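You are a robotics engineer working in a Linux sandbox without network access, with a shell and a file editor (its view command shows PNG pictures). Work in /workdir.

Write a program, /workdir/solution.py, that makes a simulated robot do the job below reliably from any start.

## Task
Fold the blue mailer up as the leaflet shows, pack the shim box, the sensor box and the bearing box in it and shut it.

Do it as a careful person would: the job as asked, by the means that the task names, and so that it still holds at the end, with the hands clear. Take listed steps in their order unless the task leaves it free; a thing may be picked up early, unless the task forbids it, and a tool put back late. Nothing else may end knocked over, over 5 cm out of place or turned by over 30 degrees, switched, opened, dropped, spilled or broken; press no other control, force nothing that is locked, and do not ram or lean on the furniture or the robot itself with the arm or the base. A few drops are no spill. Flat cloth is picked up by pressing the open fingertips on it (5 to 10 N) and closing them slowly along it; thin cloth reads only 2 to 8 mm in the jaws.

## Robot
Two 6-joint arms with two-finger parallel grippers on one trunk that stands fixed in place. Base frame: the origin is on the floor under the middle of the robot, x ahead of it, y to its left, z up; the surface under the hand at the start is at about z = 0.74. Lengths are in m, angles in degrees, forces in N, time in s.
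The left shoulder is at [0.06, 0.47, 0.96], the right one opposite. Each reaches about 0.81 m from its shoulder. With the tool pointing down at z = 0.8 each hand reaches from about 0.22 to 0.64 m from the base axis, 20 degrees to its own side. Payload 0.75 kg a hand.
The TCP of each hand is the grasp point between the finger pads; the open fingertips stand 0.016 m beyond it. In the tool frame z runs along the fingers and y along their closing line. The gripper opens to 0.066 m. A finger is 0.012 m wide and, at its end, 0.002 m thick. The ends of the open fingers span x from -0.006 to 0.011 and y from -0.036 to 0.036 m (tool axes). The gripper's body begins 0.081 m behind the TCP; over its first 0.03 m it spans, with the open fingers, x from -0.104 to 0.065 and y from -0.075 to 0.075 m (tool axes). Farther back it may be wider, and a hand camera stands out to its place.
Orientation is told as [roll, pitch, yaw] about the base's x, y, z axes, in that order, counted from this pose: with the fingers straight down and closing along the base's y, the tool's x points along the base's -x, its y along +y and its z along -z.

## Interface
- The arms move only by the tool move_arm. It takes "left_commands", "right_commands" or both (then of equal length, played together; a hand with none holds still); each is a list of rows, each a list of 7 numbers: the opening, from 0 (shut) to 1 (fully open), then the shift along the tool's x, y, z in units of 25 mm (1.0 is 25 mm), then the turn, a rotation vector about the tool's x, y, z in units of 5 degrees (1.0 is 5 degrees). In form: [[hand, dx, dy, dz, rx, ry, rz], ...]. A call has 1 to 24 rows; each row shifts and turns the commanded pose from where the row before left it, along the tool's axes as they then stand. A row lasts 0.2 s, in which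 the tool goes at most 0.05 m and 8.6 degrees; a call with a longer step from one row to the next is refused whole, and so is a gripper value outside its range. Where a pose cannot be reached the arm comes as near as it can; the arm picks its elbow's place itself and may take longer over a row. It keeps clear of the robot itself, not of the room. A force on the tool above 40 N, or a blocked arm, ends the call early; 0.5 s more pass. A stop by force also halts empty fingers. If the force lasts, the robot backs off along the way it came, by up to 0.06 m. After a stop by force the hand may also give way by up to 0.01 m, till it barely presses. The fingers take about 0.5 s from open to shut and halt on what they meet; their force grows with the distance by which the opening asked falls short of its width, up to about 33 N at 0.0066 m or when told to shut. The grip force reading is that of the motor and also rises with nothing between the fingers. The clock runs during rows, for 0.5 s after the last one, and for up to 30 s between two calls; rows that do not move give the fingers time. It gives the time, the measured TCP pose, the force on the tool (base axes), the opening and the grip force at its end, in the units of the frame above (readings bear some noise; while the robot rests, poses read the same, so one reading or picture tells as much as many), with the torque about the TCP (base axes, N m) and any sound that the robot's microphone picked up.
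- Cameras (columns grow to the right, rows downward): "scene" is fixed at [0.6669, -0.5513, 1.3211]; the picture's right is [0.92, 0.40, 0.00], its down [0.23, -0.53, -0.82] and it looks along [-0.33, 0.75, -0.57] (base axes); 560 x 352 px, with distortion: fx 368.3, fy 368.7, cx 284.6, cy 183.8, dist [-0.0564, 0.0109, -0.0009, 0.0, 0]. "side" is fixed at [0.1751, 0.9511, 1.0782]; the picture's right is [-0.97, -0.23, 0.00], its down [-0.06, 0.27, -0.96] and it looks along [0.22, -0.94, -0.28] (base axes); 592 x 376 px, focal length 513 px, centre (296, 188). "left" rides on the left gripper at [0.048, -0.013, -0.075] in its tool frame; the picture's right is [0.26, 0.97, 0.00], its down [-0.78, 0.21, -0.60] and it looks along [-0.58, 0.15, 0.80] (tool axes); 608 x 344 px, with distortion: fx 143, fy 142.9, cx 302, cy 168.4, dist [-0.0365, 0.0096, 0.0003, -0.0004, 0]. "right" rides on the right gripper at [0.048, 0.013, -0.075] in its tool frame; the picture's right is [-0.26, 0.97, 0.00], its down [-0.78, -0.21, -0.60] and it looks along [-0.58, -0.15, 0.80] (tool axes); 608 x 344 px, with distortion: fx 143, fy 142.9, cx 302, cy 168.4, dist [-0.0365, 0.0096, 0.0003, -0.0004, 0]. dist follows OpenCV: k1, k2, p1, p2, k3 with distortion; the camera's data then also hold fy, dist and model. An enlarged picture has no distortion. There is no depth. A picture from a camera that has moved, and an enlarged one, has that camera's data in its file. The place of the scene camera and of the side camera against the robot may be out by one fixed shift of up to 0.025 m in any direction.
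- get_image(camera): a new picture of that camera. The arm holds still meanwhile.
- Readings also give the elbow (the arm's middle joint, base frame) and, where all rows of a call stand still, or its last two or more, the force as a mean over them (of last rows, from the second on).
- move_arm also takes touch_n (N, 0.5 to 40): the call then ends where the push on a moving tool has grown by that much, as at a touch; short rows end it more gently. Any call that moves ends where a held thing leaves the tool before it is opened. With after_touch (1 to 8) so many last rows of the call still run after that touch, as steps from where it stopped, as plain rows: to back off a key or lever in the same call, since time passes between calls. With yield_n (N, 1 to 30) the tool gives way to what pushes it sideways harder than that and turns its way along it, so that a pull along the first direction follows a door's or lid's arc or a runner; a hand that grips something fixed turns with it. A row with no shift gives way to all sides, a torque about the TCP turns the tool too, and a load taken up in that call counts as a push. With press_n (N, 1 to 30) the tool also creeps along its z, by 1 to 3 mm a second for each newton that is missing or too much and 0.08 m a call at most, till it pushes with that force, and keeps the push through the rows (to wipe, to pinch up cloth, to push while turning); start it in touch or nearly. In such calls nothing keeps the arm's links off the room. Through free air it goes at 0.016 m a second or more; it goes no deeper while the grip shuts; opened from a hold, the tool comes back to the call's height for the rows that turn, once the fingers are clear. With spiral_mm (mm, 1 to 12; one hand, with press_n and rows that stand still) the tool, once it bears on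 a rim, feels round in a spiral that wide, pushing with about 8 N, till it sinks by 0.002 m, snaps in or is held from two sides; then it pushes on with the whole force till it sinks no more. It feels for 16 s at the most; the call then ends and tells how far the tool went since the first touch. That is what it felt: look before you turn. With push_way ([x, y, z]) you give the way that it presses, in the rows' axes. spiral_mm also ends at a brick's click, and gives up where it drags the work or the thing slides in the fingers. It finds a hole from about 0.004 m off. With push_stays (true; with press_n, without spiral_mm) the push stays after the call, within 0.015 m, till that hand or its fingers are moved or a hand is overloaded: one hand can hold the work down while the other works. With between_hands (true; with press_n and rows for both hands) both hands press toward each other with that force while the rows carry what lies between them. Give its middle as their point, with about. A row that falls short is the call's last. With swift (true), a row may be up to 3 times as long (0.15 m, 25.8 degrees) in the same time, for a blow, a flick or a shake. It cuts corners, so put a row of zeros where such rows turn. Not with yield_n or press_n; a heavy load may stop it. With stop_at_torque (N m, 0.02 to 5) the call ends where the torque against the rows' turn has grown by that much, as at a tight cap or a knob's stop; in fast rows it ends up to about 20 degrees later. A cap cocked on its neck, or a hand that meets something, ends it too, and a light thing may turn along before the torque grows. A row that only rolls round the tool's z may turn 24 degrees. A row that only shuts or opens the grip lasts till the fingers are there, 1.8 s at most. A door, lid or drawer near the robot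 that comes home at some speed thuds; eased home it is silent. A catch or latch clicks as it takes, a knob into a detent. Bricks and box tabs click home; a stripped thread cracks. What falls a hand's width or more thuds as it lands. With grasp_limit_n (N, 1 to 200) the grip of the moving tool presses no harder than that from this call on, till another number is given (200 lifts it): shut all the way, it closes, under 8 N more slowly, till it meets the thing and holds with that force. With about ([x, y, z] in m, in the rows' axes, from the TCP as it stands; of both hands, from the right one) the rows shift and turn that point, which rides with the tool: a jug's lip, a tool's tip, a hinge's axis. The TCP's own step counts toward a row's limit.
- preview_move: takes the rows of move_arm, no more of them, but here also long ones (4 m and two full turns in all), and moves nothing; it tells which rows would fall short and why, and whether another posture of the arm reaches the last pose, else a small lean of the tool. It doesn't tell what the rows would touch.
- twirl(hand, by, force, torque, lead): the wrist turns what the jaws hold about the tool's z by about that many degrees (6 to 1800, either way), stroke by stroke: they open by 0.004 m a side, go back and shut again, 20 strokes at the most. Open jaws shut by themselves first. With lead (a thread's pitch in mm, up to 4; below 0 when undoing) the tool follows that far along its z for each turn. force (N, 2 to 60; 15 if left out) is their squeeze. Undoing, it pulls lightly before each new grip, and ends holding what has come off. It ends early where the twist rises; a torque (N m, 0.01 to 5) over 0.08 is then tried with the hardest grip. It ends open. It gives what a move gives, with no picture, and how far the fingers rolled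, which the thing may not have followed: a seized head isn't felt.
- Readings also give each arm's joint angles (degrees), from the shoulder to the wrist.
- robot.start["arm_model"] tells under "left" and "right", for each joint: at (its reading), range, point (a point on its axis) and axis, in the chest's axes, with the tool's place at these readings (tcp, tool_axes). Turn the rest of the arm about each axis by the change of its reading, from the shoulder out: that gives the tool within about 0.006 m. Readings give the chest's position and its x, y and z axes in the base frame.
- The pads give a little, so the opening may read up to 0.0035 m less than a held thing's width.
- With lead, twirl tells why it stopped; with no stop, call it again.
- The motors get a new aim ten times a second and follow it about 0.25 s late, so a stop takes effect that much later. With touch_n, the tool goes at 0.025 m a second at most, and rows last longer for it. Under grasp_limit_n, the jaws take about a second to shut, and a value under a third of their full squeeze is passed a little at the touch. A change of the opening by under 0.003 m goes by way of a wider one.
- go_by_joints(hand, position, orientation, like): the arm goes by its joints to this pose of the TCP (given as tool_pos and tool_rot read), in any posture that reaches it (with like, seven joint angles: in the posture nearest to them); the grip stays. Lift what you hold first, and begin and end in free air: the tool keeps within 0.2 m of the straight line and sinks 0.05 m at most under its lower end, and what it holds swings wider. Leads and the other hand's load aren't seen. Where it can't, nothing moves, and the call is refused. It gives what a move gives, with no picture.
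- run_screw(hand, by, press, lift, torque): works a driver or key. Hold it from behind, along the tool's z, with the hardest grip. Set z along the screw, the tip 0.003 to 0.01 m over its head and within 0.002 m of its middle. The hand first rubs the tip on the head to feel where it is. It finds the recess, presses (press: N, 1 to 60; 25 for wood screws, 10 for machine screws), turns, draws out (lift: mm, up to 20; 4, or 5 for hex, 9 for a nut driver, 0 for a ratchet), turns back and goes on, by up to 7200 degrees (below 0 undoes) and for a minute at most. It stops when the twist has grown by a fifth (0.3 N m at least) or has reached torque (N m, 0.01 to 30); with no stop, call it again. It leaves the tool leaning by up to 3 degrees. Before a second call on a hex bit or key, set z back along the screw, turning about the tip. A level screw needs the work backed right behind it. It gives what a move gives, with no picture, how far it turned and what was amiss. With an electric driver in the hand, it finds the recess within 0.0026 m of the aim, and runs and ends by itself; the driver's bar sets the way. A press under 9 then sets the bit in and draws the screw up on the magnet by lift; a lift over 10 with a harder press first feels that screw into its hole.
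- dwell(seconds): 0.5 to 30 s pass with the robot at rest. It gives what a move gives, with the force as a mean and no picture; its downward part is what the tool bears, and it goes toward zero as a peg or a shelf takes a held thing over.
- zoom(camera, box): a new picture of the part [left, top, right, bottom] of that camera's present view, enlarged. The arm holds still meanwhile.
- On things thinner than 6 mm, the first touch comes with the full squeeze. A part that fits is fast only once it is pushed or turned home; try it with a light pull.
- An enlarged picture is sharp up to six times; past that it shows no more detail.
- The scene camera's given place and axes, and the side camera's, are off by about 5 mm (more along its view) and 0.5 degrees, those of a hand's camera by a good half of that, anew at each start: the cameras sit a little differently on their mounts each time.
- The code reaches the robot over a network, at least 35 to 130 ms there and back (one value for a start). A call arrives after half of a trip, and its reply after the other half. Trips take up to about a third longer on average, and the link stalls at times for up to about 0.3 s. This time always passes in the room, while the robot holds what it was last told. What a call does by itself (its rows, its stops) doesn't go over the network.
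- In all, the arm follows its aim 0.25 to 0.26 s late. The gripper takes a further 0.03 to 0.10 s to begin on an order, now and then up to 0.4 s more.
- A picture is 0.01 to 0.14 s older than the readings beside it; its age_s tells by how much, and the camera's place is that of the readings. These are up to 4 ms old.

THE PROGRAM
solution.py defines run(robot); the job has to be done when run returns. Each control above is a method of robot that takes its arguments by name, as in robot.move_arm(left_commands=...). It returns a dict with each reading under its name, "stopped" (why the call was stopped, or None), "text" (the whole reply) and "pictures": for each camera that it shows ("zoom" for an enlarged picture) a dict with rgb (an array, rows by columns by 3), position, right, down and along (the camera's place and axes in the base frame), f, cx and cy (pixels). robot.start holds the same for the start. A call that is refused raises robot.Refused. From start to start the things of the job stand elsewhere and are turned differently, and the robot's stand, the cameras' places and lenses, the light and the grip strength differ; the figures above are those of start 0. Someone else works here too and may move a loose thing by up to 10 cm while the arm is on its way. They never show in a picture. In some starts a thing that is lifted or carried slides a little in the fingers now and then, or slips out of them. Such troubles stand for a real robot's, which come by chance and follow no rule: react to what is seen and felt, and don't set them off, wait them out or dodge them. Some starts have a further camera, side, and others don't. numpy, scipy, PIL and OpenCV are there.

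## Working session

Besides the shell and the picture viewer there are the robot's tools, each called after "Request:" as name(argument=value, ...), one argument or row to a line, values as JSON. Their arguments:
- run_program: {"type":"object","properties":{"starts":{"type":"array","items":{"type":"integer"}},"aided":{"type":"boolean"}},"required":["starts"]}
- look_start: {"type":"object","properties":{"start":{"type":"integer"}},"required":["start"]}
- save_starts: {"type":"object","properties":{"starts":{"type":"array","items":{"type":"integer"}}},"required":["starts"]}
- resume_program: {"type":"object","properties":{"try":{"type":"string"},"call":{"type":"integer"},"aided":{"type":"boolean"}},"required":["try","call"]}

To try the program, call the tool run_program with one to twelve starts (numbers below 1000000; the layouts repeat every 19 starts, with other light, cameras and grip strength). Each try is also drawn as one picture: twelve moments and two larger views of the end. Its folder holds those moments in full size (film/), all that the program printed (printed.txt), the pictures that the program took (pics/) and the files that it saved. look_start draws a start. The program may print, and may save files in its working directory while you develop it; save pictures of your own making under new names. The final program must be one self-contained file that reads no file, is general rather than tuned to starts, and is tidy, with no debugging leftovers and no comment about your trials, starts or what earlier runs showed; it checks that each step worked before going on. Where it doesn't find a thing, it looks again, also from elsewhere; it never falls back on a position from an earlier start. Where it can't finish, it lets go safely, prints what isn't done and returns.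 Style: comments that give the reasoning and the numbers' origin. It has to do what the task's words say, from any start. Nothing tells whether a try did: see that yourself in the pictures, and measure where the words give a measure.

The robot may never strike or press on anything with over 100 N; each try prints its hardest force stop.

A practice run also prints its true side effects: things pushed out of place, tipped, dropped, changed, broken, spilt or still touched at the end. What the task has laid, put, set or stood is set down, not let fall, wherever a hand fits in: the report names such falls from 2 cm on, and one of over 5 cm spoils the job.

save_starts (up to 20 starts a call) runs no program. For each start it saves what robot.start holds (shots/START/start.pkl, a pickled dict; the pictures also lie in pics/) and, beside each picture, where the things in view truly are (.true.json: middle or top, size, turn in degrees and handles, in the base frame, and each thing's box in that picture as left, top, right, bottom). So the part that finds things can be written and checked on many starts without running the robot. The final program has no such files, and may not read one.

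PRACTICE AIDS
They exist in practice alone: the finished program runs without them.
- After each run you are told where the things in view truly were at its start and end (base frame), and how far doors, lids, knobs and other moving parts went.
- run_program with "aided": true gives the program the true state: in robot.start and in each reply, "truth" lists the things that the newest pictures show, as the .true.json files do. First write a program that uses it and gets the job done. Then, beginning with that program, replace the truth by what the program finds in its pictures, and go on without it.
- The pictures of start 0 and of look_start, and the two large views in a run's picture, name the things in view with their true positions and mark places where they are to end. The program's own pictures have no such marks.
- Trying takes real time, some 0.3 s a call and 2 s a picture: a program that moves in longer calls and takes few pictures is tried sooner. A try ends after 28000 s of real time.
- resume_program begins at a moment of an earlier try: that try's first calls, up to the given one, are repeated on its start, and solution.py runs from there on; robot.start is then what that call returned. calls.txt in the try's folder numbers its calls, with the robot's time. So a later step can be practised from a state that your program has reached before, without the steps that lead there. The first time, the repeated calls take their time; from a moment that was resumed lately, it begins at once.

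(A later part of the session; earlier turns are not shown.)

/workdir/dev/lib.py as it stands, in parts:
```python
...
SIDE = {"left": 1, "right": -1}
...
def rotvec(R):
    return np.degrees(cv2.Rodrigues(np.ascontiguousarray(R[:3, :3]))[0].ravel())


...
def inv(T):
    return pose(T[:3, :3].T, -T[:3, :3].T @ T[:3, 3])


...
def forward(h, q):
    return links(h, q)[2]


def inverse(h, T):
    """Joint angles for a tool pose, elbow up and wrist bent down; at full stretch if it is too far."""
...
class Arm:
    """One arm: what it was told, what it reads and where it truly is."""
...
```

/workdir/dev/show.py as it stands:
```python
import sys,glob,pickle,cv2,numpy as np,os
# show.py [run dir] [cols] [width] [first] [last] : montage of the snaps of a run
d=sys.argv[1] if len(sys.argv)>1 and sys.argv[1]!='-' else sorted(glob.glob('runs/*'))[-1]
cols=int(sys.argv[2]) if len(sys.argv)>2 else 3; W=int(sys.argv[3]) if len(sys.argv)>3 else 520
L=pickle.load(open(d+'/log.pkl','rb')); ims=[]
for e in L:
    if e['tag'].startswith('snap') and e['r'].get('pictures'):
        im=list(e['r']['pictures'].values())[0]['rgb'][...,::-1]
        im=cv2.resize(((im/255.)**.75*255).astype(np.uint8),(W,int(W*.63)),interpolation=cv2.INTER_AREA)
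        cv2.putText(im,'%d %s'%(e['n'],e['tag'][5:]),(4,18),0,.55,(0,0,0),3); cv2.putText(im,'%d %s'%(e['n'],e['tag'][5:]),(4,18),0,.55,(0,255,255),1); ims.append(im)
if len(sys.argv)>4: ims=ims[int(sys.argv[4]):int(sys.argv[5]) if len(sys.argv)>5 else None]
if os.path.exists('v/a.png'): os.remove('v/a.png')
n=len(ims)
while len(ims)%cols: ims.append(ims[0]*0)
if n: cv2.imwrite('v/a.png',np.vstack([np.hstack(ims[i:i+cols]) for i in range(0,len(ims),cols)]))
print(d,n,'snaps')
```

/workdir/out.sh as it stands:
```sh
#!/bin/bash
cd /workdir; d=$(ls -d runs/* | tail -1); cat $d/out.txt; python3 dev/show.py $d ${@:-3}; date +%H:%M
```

Request:
resume_program(
  try="007_start3",
  call=28,
  aided=true,
)

```text
start 3: the program ran to its end; ended at 176 s after 43 calls; force stops 0; side effects: spares box is still touched; picture: runs/008_start3/film.png
truly, at the start (base frame, m): blue mailer middle [0.298, 0.039, 0.741], turned -104.0 degrees; shim box middle [0.271, 0.462, 0.748], turned -147.0 degrees; blue mailer inside top [0.301, 0.038, 0.743], turned -104.0 degrees; sensor box middle [0.504, 0.224, 0.748], turned -7.0 degrees; bearing box middle [0.38, -0.288, 0.748], turned 25.0 degrees; blue mailer right back ear middle [0.358, -0.095, 0.741], turned to 0.0 degrees (shut 90.0, open 0.0); blue mailer back wall middle [0.388, 0.016, 0.741], turned to -0.0 degrees (shut 90.0, open 0.0); blue mailer right outer wall middle [0.266, -0.087, 0.741], turned to -0.0 degrees (shut 90.0, open 0.0); blue mailer right wall top middle [0.256, -0.126, 0.741], turned to 0.0 degrees (shut 90.0, open 0.0); blue mailer right lid wing middle [0.449, -0.112, 0.741], turned to 0.0 degrees (shut 90.0, open 0.0); blue mailer lid middle [0.476, -0.006, 0.741], turned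 to -0.0 degrees (shut 90.0, open 0.0); blue mailer left inner wall middle [0.349, 0.242, 0.741], turned to 0.0 degrees (shut 90.0, open 0.0); blue mailer right inner wall middle [0.246, -0.164, 0.741], turned to 0.0 degrees (shut 90.0, open 0.0); blue mailer right front ear middle [0.18, -0.05, 0.741], turned to -0.0 degrees (shut 90.0, open 0.0); blue mailer left wall top middle [0.339, 0.204, 0.741], turned to 0.0 degrees (shut 90.0, open 0.0); blue mailer front wall middle [0.208, 0.062, 0.741], turned to -0.0 degrees (shut 90.0, open 0.0)
truly, at the end (base frame, m): blue mailer middle [0.299, 0.043, 0.741], turned -105.0 degrees; shim box middle [0.271, 0.462, 0.748], turned -147.0 degrees; blue mailer inside top [0.303, 0.042, 0.743], turned -105.0 degrees; sensor box middle [0.504, 0.224, 0.748], turned -7.0 degrees; bearing box middle [0.38, -0.288, 0.748], turned 25.0 degrees; blue mailer left outer wall middle [0.332, 0.169, 0.741], turned to 0.0 degrees (shut 90.0, open 0.0); blue mailer right outer wall middle [0.267, -0.083, 0.741], turned to 0.0 degrees (shut 90.0, open 0.0); blue mailer left wall top middle [0.342, 0.208, 0.741], turned to -0.0 degrees (shut 90.0, open 0.0); blue mailer back wall middle [0.39, 0.02, 0.741], turned to 0.0 degrees (shut 90.0, open 0.0); blue mailer front wall middle [0.21, 0.066, 0.741], turned to 0.0 degrees (shut 90.0, open 0.0); blue mailer right back ear middle [0.359, -0.091, 0.741], turned to 0.0 degrees (shut 90.0, open 0.0); blue mailer right front ear middle [0.182, -0.045, 0.741], turned to 0.0 degrees (shut 90.0, open 0.0); blue mailer left front ear middle [0.24, 0.178, 0.742], turned to 0.0 degrees (shut 90.0, open 0.0); blue mailer left back ear middle [0.417, 0.132, 0.742], turned to 0.0 degrees (shut 90.0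, open 0.0); blue mailer right wall top middle [0.257, -0.121, 0.741], turned to -0.0 degrees (shut 90.0, open 0.0); blue mailer left inner wall middle [0.352, 0.246, 0.741], turned to 0.0 degrees (shut 90.0, open 0.0)
truly, parts that move: blue mailer right back ear turns from 90 (shut) to 0 (open) degrees: 0 at the start, 0 to 0 on the way, 0 at the end; blue mailer back wall turns from 90 (shut) to 0 (open) degrees: -0 at the start, -0 to -0 on the way, 0 at the end; blue mailer right outer wall turns from 90 (shut) to 0 (open) degrees: -0 at the start, -0 to -0 on the way, 0 at the end; blue mailer right wall top turns from 90 (shut) to 0 (open) degrees: 0 at the start, 0 to 0 on the way, -0 at the end; blue mailer right lid wing turns from 90 (shut) to 0 (open) degrees: 0 at the start, 0 to 0 on the way, 0 at the end; blue mailer lid turns from 90 (shut) to 0 (open) degrees: -0 at the start, -0 to -0 on the way, -0 at the end; blue mailer left inner wall turns from 90 (shut) to 0 (open) degrees: 0 at the start, 0 to 0 on the way, 0 at the end; blue mailer right inner wall turns from 90 (shut) to 0 (open) degrees: 0 at the start, 0 to 0 on the way, -0 at the end
```

```bash
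cd /workdir; ./out.sh 2
```

```text
ear [ 89.7 135.5  15.9] M(299,41,0 y-14 t0)
ear to 45 [ 89.  122.2  30.6] M(299,41,0 y-14 t0) Lbe=0
  free [ 87.8 131.5  10.1] M(299,42,0 y-14 t0) Lbe=0
ear to 70 [ 89.5 107.5  40.4] M(299,42,0 y-14 t0) Lbe=0
  free [ 87.8 131.1   9.9] M(299,42,0 y-14 t0) Lbe=0
ear to 90 [89.3 94.9 42.5] M(299,42,0 y-14 t0) Lbe=0
  free [ 88.6 129.4  13.5] M(299,42,0 y-14 t0) Lbe=0
  +3s [ 88.1 130.1  12.8] M(299,42,0 y-14 t0) Lbe=0
  +10s [ 87.2 130.8  11.2] M(299,43,0 y-14 t0) Lbe=0
ear to 110 [89.9 79.2 41.3] M(299,43,0 y-14 t0) Lbe=0
  free [ 87.5 123.3  26.1] M(299,43,0 y-15 t0) Lbe=0
ear to 130 [89.1 66.6 35.6] M(299,43,0 y-15 t0) Lbe=0
  free [ 86.9 113.6  37.4] M(299,43,0 y-15 t0) Lbe=0
  +3s [ 85.9 113.9  36.8] M(299,43,0 y-15 t0) Lbe=0
  +10s [ 84.9 114.3  36. ] M(299,43,0 y-15 t0) Lbe=0
ear to 150 [90.  55.5 25.6] M(299,43,0 y-15 t0) Lbe=0
  free [87.3 99.9 41.9] M(299,43,0 y-15 t0) Lbe=0
side [  1.3 225.2  33. ] M(299,43,0 y-15 t0)
side [  2.7 165.9  28.5] M(299,43,0 y-15 t0)
side to 60 [  3.6 127.   57.1] M(299,43,0 y-15 t0)
  free [ -0.2 154.4  15.9] M(299,43,0 y-15 t0)
side to 90 [ 1.3 97.9 64.5] M(299,43,0 y-15 t0)
  free [  0.1 153.1  20.3] M(299,43,0 y-15 t0)
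side to 110 [ 1.5 76.  60.7] M(299,43,0 y-15 t0)
  free [ -1.3 141.6  40.2] M(299,43,0 y-15 t0)
side to 130 [ 0.9 57.7 50.3] M(299,43,0 y-15 t0)
  free [ -0.6 127.7  54. ] M(299,43,0 y-15 t0)
  +10s [ -2.7 128.1  51.8] M(299,43,0 y-15 t0)
  +30s [ -3.4 128.7  50.7] M(299,43,0 y-15 t0)
runs/008_start3 4 snaps
05:12
```

```bash
cd /workdir; cat > dev/fit5.py <<'EOF'
import sys; sys.path.insert(0,'dev')
from lib import *
import pickle
np.set_printoptions(precision=2,suppress=True,linewidth=170)
def jac(h,q):
    T=forward(h,q); J=[]
    for e in np.eye(6):
        U=forward(h,q+1e-3*e); J.append(np.r_[(U[:3,3]-T[:3,3])/1000/np.radians(1e-3),rotvec(U[:3,:3]@T[:3,:3].T)/1e-3])
    return np.array(J).T
D=[]
for f in ('007_start3','008_start3'):
    L=pickle.load(open(f'runs/{f}/log.pkl','rb'))
    for e,nx in zip(L,L[1:]):
        if e['name']!='move_arm': continue
        for h in SIDE:
            if len(e['k'].get(h+'_commands',[]))==24: continue
            a=Arm(h,e['r']); dq=np.radians(inverse(h,e['arms'][h]['command'])-a.q)
            if abs(dq).max()>.2: continue
            D.append((h,jac(h,a.q),dq,a.force,np.array(e['r'][h+'_wrist_torque'])))
print(len(D))
for name in ('exact','force3','lsq'):
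  for h in SIDE:
    A=[];b=[]
    for hh,J,dq,F,T in D:
        if hh!=h: continue
        M={'exact':np.linalg.inv(J.T)[:3],'lsq':np.linalg.pinv(J[:3].T),'force3':np.c_[np.linalg.inv(J[:3,:3].T),np.zeros((3,3))]}[name]
        A.append(-M*dq);b.append(F)
    A=np.vstack(A);b=np.concatenate(b); k=np.linalg.lstsq(A,b,rcond=None)[0]; print(name,h,k,'res',np.std(A@k-b),'of',np.std(b))
for h in SIDE:
    tau=np.array([J.T@np.r_[F,T] for hh,J,dq,F,T in D if hh==h]); dq=np.array([d[2] for d in D if d[0]==h])
    for j in range(6):
        c=np.polyfit(dq[:,j],tau[:,j],1); print(h,j,c,'res %.2f of %.2f'%(np.std(np.polyval(c,dq[:,j])-tau[:,j]),np.std(tau[:,j])),np.degrees([dq[:,j].min(),dq[:,j].max()]))
EOF
python3 dev/fit5.py
```

```text
146
exact left [ 83.71 152.9   57.79 -17.52  40.96   9.38] res 2.484028683501195 of 4.591381579036987
exact right [ 47.78 156.    37.58  48.24 -41.01 -40.95] res 2.33146206589609 of 4.693347981220425
force3 left [ 80.14 141.98  60.81   0.     0.     0.  ] res 2.555135891070266 of 4.591381579036987
force3 right [ -8.55 149.09  36.49   0.     0.     0.  ] res 2.7775145666823855 of 4.693347981220425
lsq left [ 7.67e+01  1.36e+02  1.56e+02  1.63e+02  1.80e+02 -1.21e+12] res 1.8836207853818585 of 4.591381579036987
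lsq right [ 12.46 139.1   52.12  21.46 179.66   0.  ] res 2.342321184294376 of 4.693347981220425
left 0 [-77.18   0.26] res 0.46 of 1.10 [-0.2  3.3]
left 1 [-118.15   -0.17] res 0.83 of 1.47 [-1.52  1.03]
left 2 [-155.56    0.45] res 0.85 of 1.18 [-0.63  1.  ]
left 3 [-25.51   0.03] res 0.28 of 0.33 [-0.12  1.24]
left 4 [-104.48   -0.25] res 0.79 of 0.98 [-1.14  0.65]
left 5 [-4.29 -0.02] res 0.05 of 0.07 [-1.84  0.39]
right 0 [18.72 -0.06] res 0.35 of 0.35 [-0.3   0.36]
right 1 [-109.28   -0.32] res 1.49 of 1.71 [-0.73  2.37]
right 2 [-159.41   -0.38] res 1.16 of 1.70 [-0.84  0.95]
right 3 [-0.08  0.  ] res 0.08 of 0.08 [-0.64  2.74]
right 4 [-105.67   -0.13] res 0.66 of 0.97 [-0.73  0.64]
right 5 [0.02 0.  ] res 0.04 of 0.04 [-2.52  1.15]
```

```bash
cd /workdir && ls -la . src dev runs && cat build.sh out.sh
```

```text
.:
total 80
drwxr-xr-x 10 agent agent  4096 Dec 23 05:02 .
drwxr-xr-x 22 root  root   4096 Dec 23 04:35 ..
drwxr-xr-x  2 agent agent  4096 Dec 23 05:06 __pycache__
-rwxr-xr-x  1 agent agent   371 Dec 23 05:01 build.sh
drwxr-xr-x  2 agent agent  4096 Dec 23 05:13 dev
-rwxr-xr-x  1 agent agent   114 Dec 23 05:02 out.sh
drwxr-xr-x  2 agent agent  4096 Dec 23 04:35 pics
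drwxr-xr-x 10 agent agent  4096 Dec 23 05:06 runs
drwxr-xr-x 21 agent agent  4096 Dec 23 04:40 shots
-rw-r--r--  1 agent agent 27330 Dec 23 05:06 solution.py
drwxr-xr-x  2 agent agent  4096 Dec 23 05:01 src
drwxr-xr-x  3 agent agent  4096 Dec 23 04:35 start0
drwxr-xr-x  2 agent agent  4096 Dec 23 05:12 v

dev:
total 96
drwxr-xr-x  2 agent agent  4096 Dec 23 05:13 .
drwxr-xr-x 10 agent agent  4096 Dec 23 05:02 ..
-rw-r--r--  1 agent agent  4127 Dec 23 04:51 blank0.py
-rw-r--r--  1 agent agent  1485 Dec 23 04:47 e1.py
-rw-r--r--  1 agent agent   989 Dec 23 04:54 e2.py
-rw-r--r--  1 agent agent  2469 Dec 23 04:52 fit1.py
-rw-r--r--  1 agent agent  3845 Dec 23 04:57 fit2.py
-rw-r--r--  1 agent agent  1758 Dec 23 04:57 fit3.py
-rw-r--r--  1 agent agent  1249 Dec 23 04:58 fit4.py
-rw-r--r--  1 agent agent  1558 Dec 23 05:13 fit5.py
-rw-r--r--  1 agent agent  3201 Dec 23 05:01 harness.py
-rw-r--r--  1 agent agent  1941 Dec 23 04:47 kin.py
-rw-r--r--  1 agent agent 22328 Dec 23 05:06 lib.py
-rw-r--r--  1 agent agent  2203 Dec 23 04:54 rig0.py
-rw-r--r--  1 agent agent  1084 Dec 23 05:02 show.py
-rw-r--r--  1 agent agent   366 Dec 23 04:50 vis0.py
-rw-r--r--  1 agent agent  1487 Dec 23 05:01 x1.py
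-rw-r--r--  1 agent agent  1760 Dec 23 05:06 x2.py

runs:
total 40
drwxr-xr-x 10 agent agent 4096 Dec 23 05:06 .
drwxr-xr-x 10 agent agent 4096 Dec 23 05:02 ..
drwxr-xr-x  4 agent agent 4096 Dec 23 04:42 002_start1
drwxr-xr-x  4 agent agent 4096 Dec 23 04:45 003_start0
drwxr-xr-x  4 agent agent 4096 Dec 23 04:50 004_start14
drwxr-xr-x  4 agent agent 4096 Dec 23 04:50 004_start3
drwxr-xr-x  4 agent agent 4096 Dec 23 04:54 005_start3
drwxr-xr-x  4 agent agent 4096 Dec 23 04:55 006_start3
drwxr-xr-x  4 agent agent 4096 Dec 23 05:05 007_start3
drwxr-xr-x  4 agent agent 4096 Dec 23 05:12 008_start3

src:
total 40
drwxr-xr-x  2 agent agent 4096 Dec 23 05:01 .
drwxr-xr-x 10 agent agent 4096 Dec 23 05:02 ..
-rw-r--r--  1 agent agent 4374 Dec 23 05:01 a_geom.py
-rw-r--r--  1 agent agent 5548 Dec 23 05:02 b_camera.py
-rw-r--r--  1 agent agent 4361 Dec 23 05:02 c_blank.py
-rw-r--r--  1 agent agent 8045 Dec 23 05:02 d_rig.py
#!/bin/bash
# usage: build.sh dev/experiment.py [checkpoint path]
cd /workdir; cat src/*.py dev/harness.py $1 > solution.py
if [ -n "$2" ]; then echo "CK='/workdir/$2'" >> solution.py; python3 -c "import pickle;print('resume at call',pickle.load(open('$2','rb'))['n'])"; else echo "CK=None" >> solution.py; fi
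cat src/*.py > dev/lib.py; python3 -m py_compile solution.py
#!/bin/bash
cd /workdir; d=$(ls -d runs/* | tail -1); cat $d/out.txt; python3 dev/show.py $d ${@:-3}; date +%H:%M
```

```bash
cd /workdir && cat src/a_geom.py src/b_camera.py
```

```text
import cv2
import numpy as np
from scipy.ndimage import map_coordinates
from scipy.optimize import least_squares

# All lengths are in mm and all angles in degrees; the robot's metres are converted on the way in.
SIDE = {"left": 1, "right": -1}
TABLE = 740.0
X, Y, Z = np.eye(3)


class GiveUp(Exception):
    """A step did not work and cannot be put right."""


# ---------------------------------------------------------------- geometry

def vec(*values):
    return np.array(values, float)


def unit(v):
    return np.asarray(v, float) / np.linalg.norm(v)


def sind(a):
    return np.sin(np.radians(a))


def cosd(a):
    return np.cos(np.radians(a))


def wrap(a):
    return (a + 180) % 360 - 180


def rot(w):
    """Rotation matrix of a rotation vector."""
    return cv2.Rodrigues(np.radians(np.asarray(w, float)))[0]


def rotvec(R):
    return np.degrees(cv2.Rodrigues(np.ascontiguousarray(R[:3, :3]))[0].ravel())


def pose(R=np.eye(3), p=(0, 0, 0)):
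    T = np.eye(4)
    T[:3, :3], T[:3, 3] = R, p
    return T


def inv(T):
    return pose(T[:3, :3].T, -T[:3, :3].T @ T[:3, 3])


def at(T, points):
    return np.asarray(points, float) @ T[:3, :3].T + T[:3, 3]


def nudge(x):
    """Small pose from a shift and a rotation vector."""
    return pose(rot(x[3:6]), x[:3])


def apart(A, B):
    """Shift and rotation vector that lead from pose A to pose B, in A's axes."""
    D = inv(A) @ B
    return np.r_[D[:3, 3], rotvec(D)]


def turn_about(point, w):
    R = rot(w)
    return pose(R, point - R @ point)


def blend(A, B, t):
    return pose(A[:3, :3] @ rot(t * apart(A, B)[3:]), A[:3, 3] + t * (B[:3, 3] - A[:3, 3]))


def on_table(x, y, yaw):
    return pose(rot(yaw * Z), (x, y, TABLE))


def heading(T):
    return np.degrees(np.arctan2(T[1, 0], T[0, 0]))


# ---------------------------------------------------------------- arm kinematics

DOWN = np.diag([-1.0, 1, -1])           # the tool's axes at roll = pitch = yaw = 0
# From robot.start["arm_model"] with all joints turned back to zero: the arm then stands
# straight up, with a 59.5 mm crank at the elbow.
CRANK, UPPER, FORE, HAND = 59.5, 300.0, 300.0, 199.7
LIMITS = np.array([[-175, 175], [-104, 70], [2, 178], [-175, 175], [-105, 126], [-175, 175]])


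def shoulder(h):
    return vec(60, 470 * SIDE[h], 960)


def links(h, q):
    """Elbow, wrist and tool pose at the six joint angles q."""
    s = -SIDE[h]
    R = rot(s * q[0] * Z) @ rot(q[1] * Y)
    elbow = shoulder(h) + R @ (CRANK, 0, UPPER)
    R = R @ rot(q[2] * Y)
    wrist = elbow + FORE * R[:, 2]
    R = R @ rot(s * q[3] * Z) @ rot(q[4] * Y) @ rot(s * q[5] * Z)
    return elbow, wrist, pose(R, wrist + HAND * R[:, 2])


def forward(h, q):
    return links(h, q)[2]


def inverse(h, T):
    """Joint angles for a tool pose, elbow up and wrist bent down; at full stretch if it is too far."""
    s, R = -SIDE[h], T[:3, :3]
    w = T[:3, 3] - HAND * R[:, 2] - shoulder(h)
    upper, crank = np.hypot(CRANK, UPPER), np.arctan2(CRANK, UPPER)
    bend = np.arccos(np.clip((w @ w - upper ** 2 - FORE ** 2) / (2 * upper * FORE), -1, 1))
    rise = np.arctan2(FORE * np.sin(bend), upper + FORE * np.cos(bend))
    q1, q2, q3 = np.degrees([np.arctan2(w[1], w[0]),
                             np.arctan2(np.hypot(w[0], w[1]), w[2]) - rise - crank, bend + crank])
    M = (rot(q1 * Z) @ rot((q2 + q3) * Y)).T @ R
    q4, q5, q6 = np.degrees([np.arctan2(M[1, 2], M[0, 2]), np.arccos(np.clip(M[2, 2], -1, 1)),
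                             np.arctan2(M[2, 1], -M[2, 0])])
    return vec(s * q1, q2, q3, s * q4, q5, s * q6)


def slack(h, T):
    """Degrees to the nearest joint limit, to a straight elbow or to a straight wrist."""
    q = inverse(h, T)
    return min((q - LIMITS[:, 0]).min(), (LIMITS[:, 1] - q).min(), q[2] - 15, q[4] - 8)


def tilted(toward, tilt, yaw):
    """Tool axes: pointing down with this yaw, then swung by tilt so that the fingers point
    toward that compass direction."""
    return rot(tilt * vec(sind(toward), -cosd(toward), 0)) @ rot(yaw * Z) @ DOWN


def tip(finger=0, gap=0.0):
    """Middle of a fingertip's edge in the tool frame: finger is +1 or -1 along y, 0 for shut jaws."""
    return vec(3.3, finger * gap / 2, 16)


def placed(R, point, part=tip()):
    """The tool pose with axes R that brings this part of the tool to the point."""
    return pose(R, np.asarray(point, float) - R @ part)


# ---------------------------------------------------------------- cameras

def mount(h):
    """The hand camera's nominal pose in the tool frame (mean of the camera data against the tool pose)."""
    along = unit((-0.577, 0.1528 * SIDE[h], 0.8024))
    right = unit(np.cross(along, Z))
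    right *= np.sign(right[1])
    return pose(np.array([right, np.cross(along, right), along]).T, (48, -12.7 * SIDE[h], -74.5))


class View:
    """A picture with its lens and the camera's pose T (x right, y down, z along the view)."""

    def __init__(self, picture):
        self.rgb = np.asarray(picture["rgb"])
        self.f = vec(picture["f"], picture.get("fy", picture["f"]))
        self.centre = vec(picture["cx"], picture["cy"])
        self.dist = np.asarray(picture.get("dist", np.zeros(5)), float)
        axes = np.array([picture["right"], picture["down"], picture["along"]], float).T
        self.T = pose(rot(rotvec(axes)), 1000 * np.asarray(picture["position"], float))
        self.size = vec(*self.rgb.shape[1::-1])

    def project(self, points, T=None):
        d = at(inv(self.T if T is None else T), points)
        x, y = [d[..., k] / np.maximum(d[..., 2], 1) for k in (0, 1)]
        k1, k2, p1, p2, k3 = self.dist
        r = np.minimum(x * x + y * y, 9)
        bent = np.stack([x * k + 2 * p1 * x * y + p2 * (r + 2 * x * x),
                         y * k + p1 * (r + 2 * y * y) + 2 * p2 * x * y], -1)
        return self.centre + self.f * bent

    def within(self, px, margin=3):
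        return ((px > margin) & (px < self.size - 1 - margin)).all(-1)

    def sample(self, px):
        """Red, green and blue at these pixels."""
        return [map_coordinates(self.rgb[..., c], [px[..., 1], px[..., 0]], np.float32, order=1, mode="nearest")
                for c in range(3)]

    def across(self, points, tangents, outward, T=None):
        """Pixels of points on edges, with the edges' outward normals in the picture."""
        px = self.project(points, T)
        d = self.project(points + 0.1 * tangents, T) - px
        n = np.c_[-d[:, 1], d[:, 0]] / (np.linalg.norm(d, axis=1)[:, None] + 1e-12)
        out = self.project(points + 0.1 * outward, T) - px
        return px, n * np.sign((out * n).sum(1))[:, None]

    def from_above(self, grid):
        """The colours that the picture shows at a grid of points; black where they are out of view."""
        px = self.project(grid).astype(np.float32)
        px[at(inv(self.T), grid)[..., 2] < 20] = -9
        return cv2.remap(self.rgb, px[..., 0], px[..., 1], cv2.INTER_LINEAR).astype(np.float32)


def steepest(level, allowed, steps, reach, least):
    """Offset of the strongest rise along each profile, to a fraction of a pixel, and whether there is one."""
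    rise = np.zeros_like(level)
    rise[:, 2:-2] = level[:, 4:] - level[:, :-4]
    score = np.where(allowed, rise, 0) * np.exp(-0.8 * (steps / reach) ** 2)
    rows = np.arange(len(level))[:, None]
    best = np.clip(score.argmax(1), 4, len(steps) - 5)[:, None]
    near = best + np.arange(-3, 4)
    weight = np.maximum(rise[rows, near] - 0.4 * rise[rows, best], 0)
    return (weight * steps[near]).sum(1) / (weight.sum(1) + 1e-9), score[rows, best][:, 0] > least


def refine(errors, x, spread, scale, rounds=4):
    """Robust Gauss-Newton fit of x (prior: zero, give or take spread); returns x and its information."""
    for _ in range(rounds):
        r = errors(x)
        J = np.array([(errors(x + 1e-3 * e) - r) / 1e-3 for e in np.eye(len(x))]).T
        weight = (1 + (r / scale) ** 2) ** -1.5 / (2 * scale) ** 2
        info = J.T @ (J * weight[:, None]) + np.diag(spread ** -2.0)
        x = x - np.linalg.solve(info, J.T @ (weight * r) + x / spread ** 2)
    return x, info


# Corners of the +y fingertip when shut, triangulated from hand pictures at several openings:
# the two ends of the chisel edge, the outer corner, and points up the outer and the far inner edge.
FINGER = np.array([[8, 0.1, 16], [-1.4, 0, 15.7], [8.1, 2.4, 16], [15.7, 17.1, -20], [-14.1, 3.5, -20]])


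def finger_edges(gap):
    rows = [np.array([FINGER[a] + t * (FINGER[b] - FINGER[a]) + Y * gap / 2, unit(FINGER[b] - FINGER[a]), out])
            * (1, side, 1)
            for side in (1, -1)
            for a, b, count, out in ((0, 1, 4, (0, -1, 1)), (2, 3, 10, (1, 1, 1)), (1, 4, 10, (-1, -1, 1)))
            for t in (np.arange(count) + 0.7) / (count + 0.4)]
    return np.array(rows).transpose(1, 0, 2)


def find_mount(h, views, gap):
    """The camera's true pose in the tool frame, from the outline of the open black fingers."""
    points, tangents, outward = finger_edges(gap)
    x = np.zeros(6)
    for reach in (10, 6, 3, 2):
        found = []
        for view in views:
            px, n = view.across(points, tangents, outward, mount(h) @ nudge(x))
            steps = np.arange(-reach - 3, reach + 3.1, 0.5)
            level = np.max(view.sample(px[:, None] + steps[:, None] * n[:, None]), axis=0)
            allowed = np.zeros(level.shape, bool)
            allowed[:, 6:-6] = (level[:, :-12] < 0.6 * level[:, 12:]) & (level[:, 12:] > 80)
            offset, ok = steepest(level, allowed, steps, 2 * reach, 15)
            found.append((points[ok], (px + offset[:, None] * n)[ok], n[ok]))
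        P, seen, n = map(np.concatenate, zip(*found))
        x, _ = refine(lambda x: ((views[0].project(P, mount(h) @ nudge(x)) - seen) * n).sum(1),
                      x, vec(3, 3, 5, 0.2, 0.2, 0.2), max(0.4, reach / 4))
    return mount(h) @ nudge(x)
```

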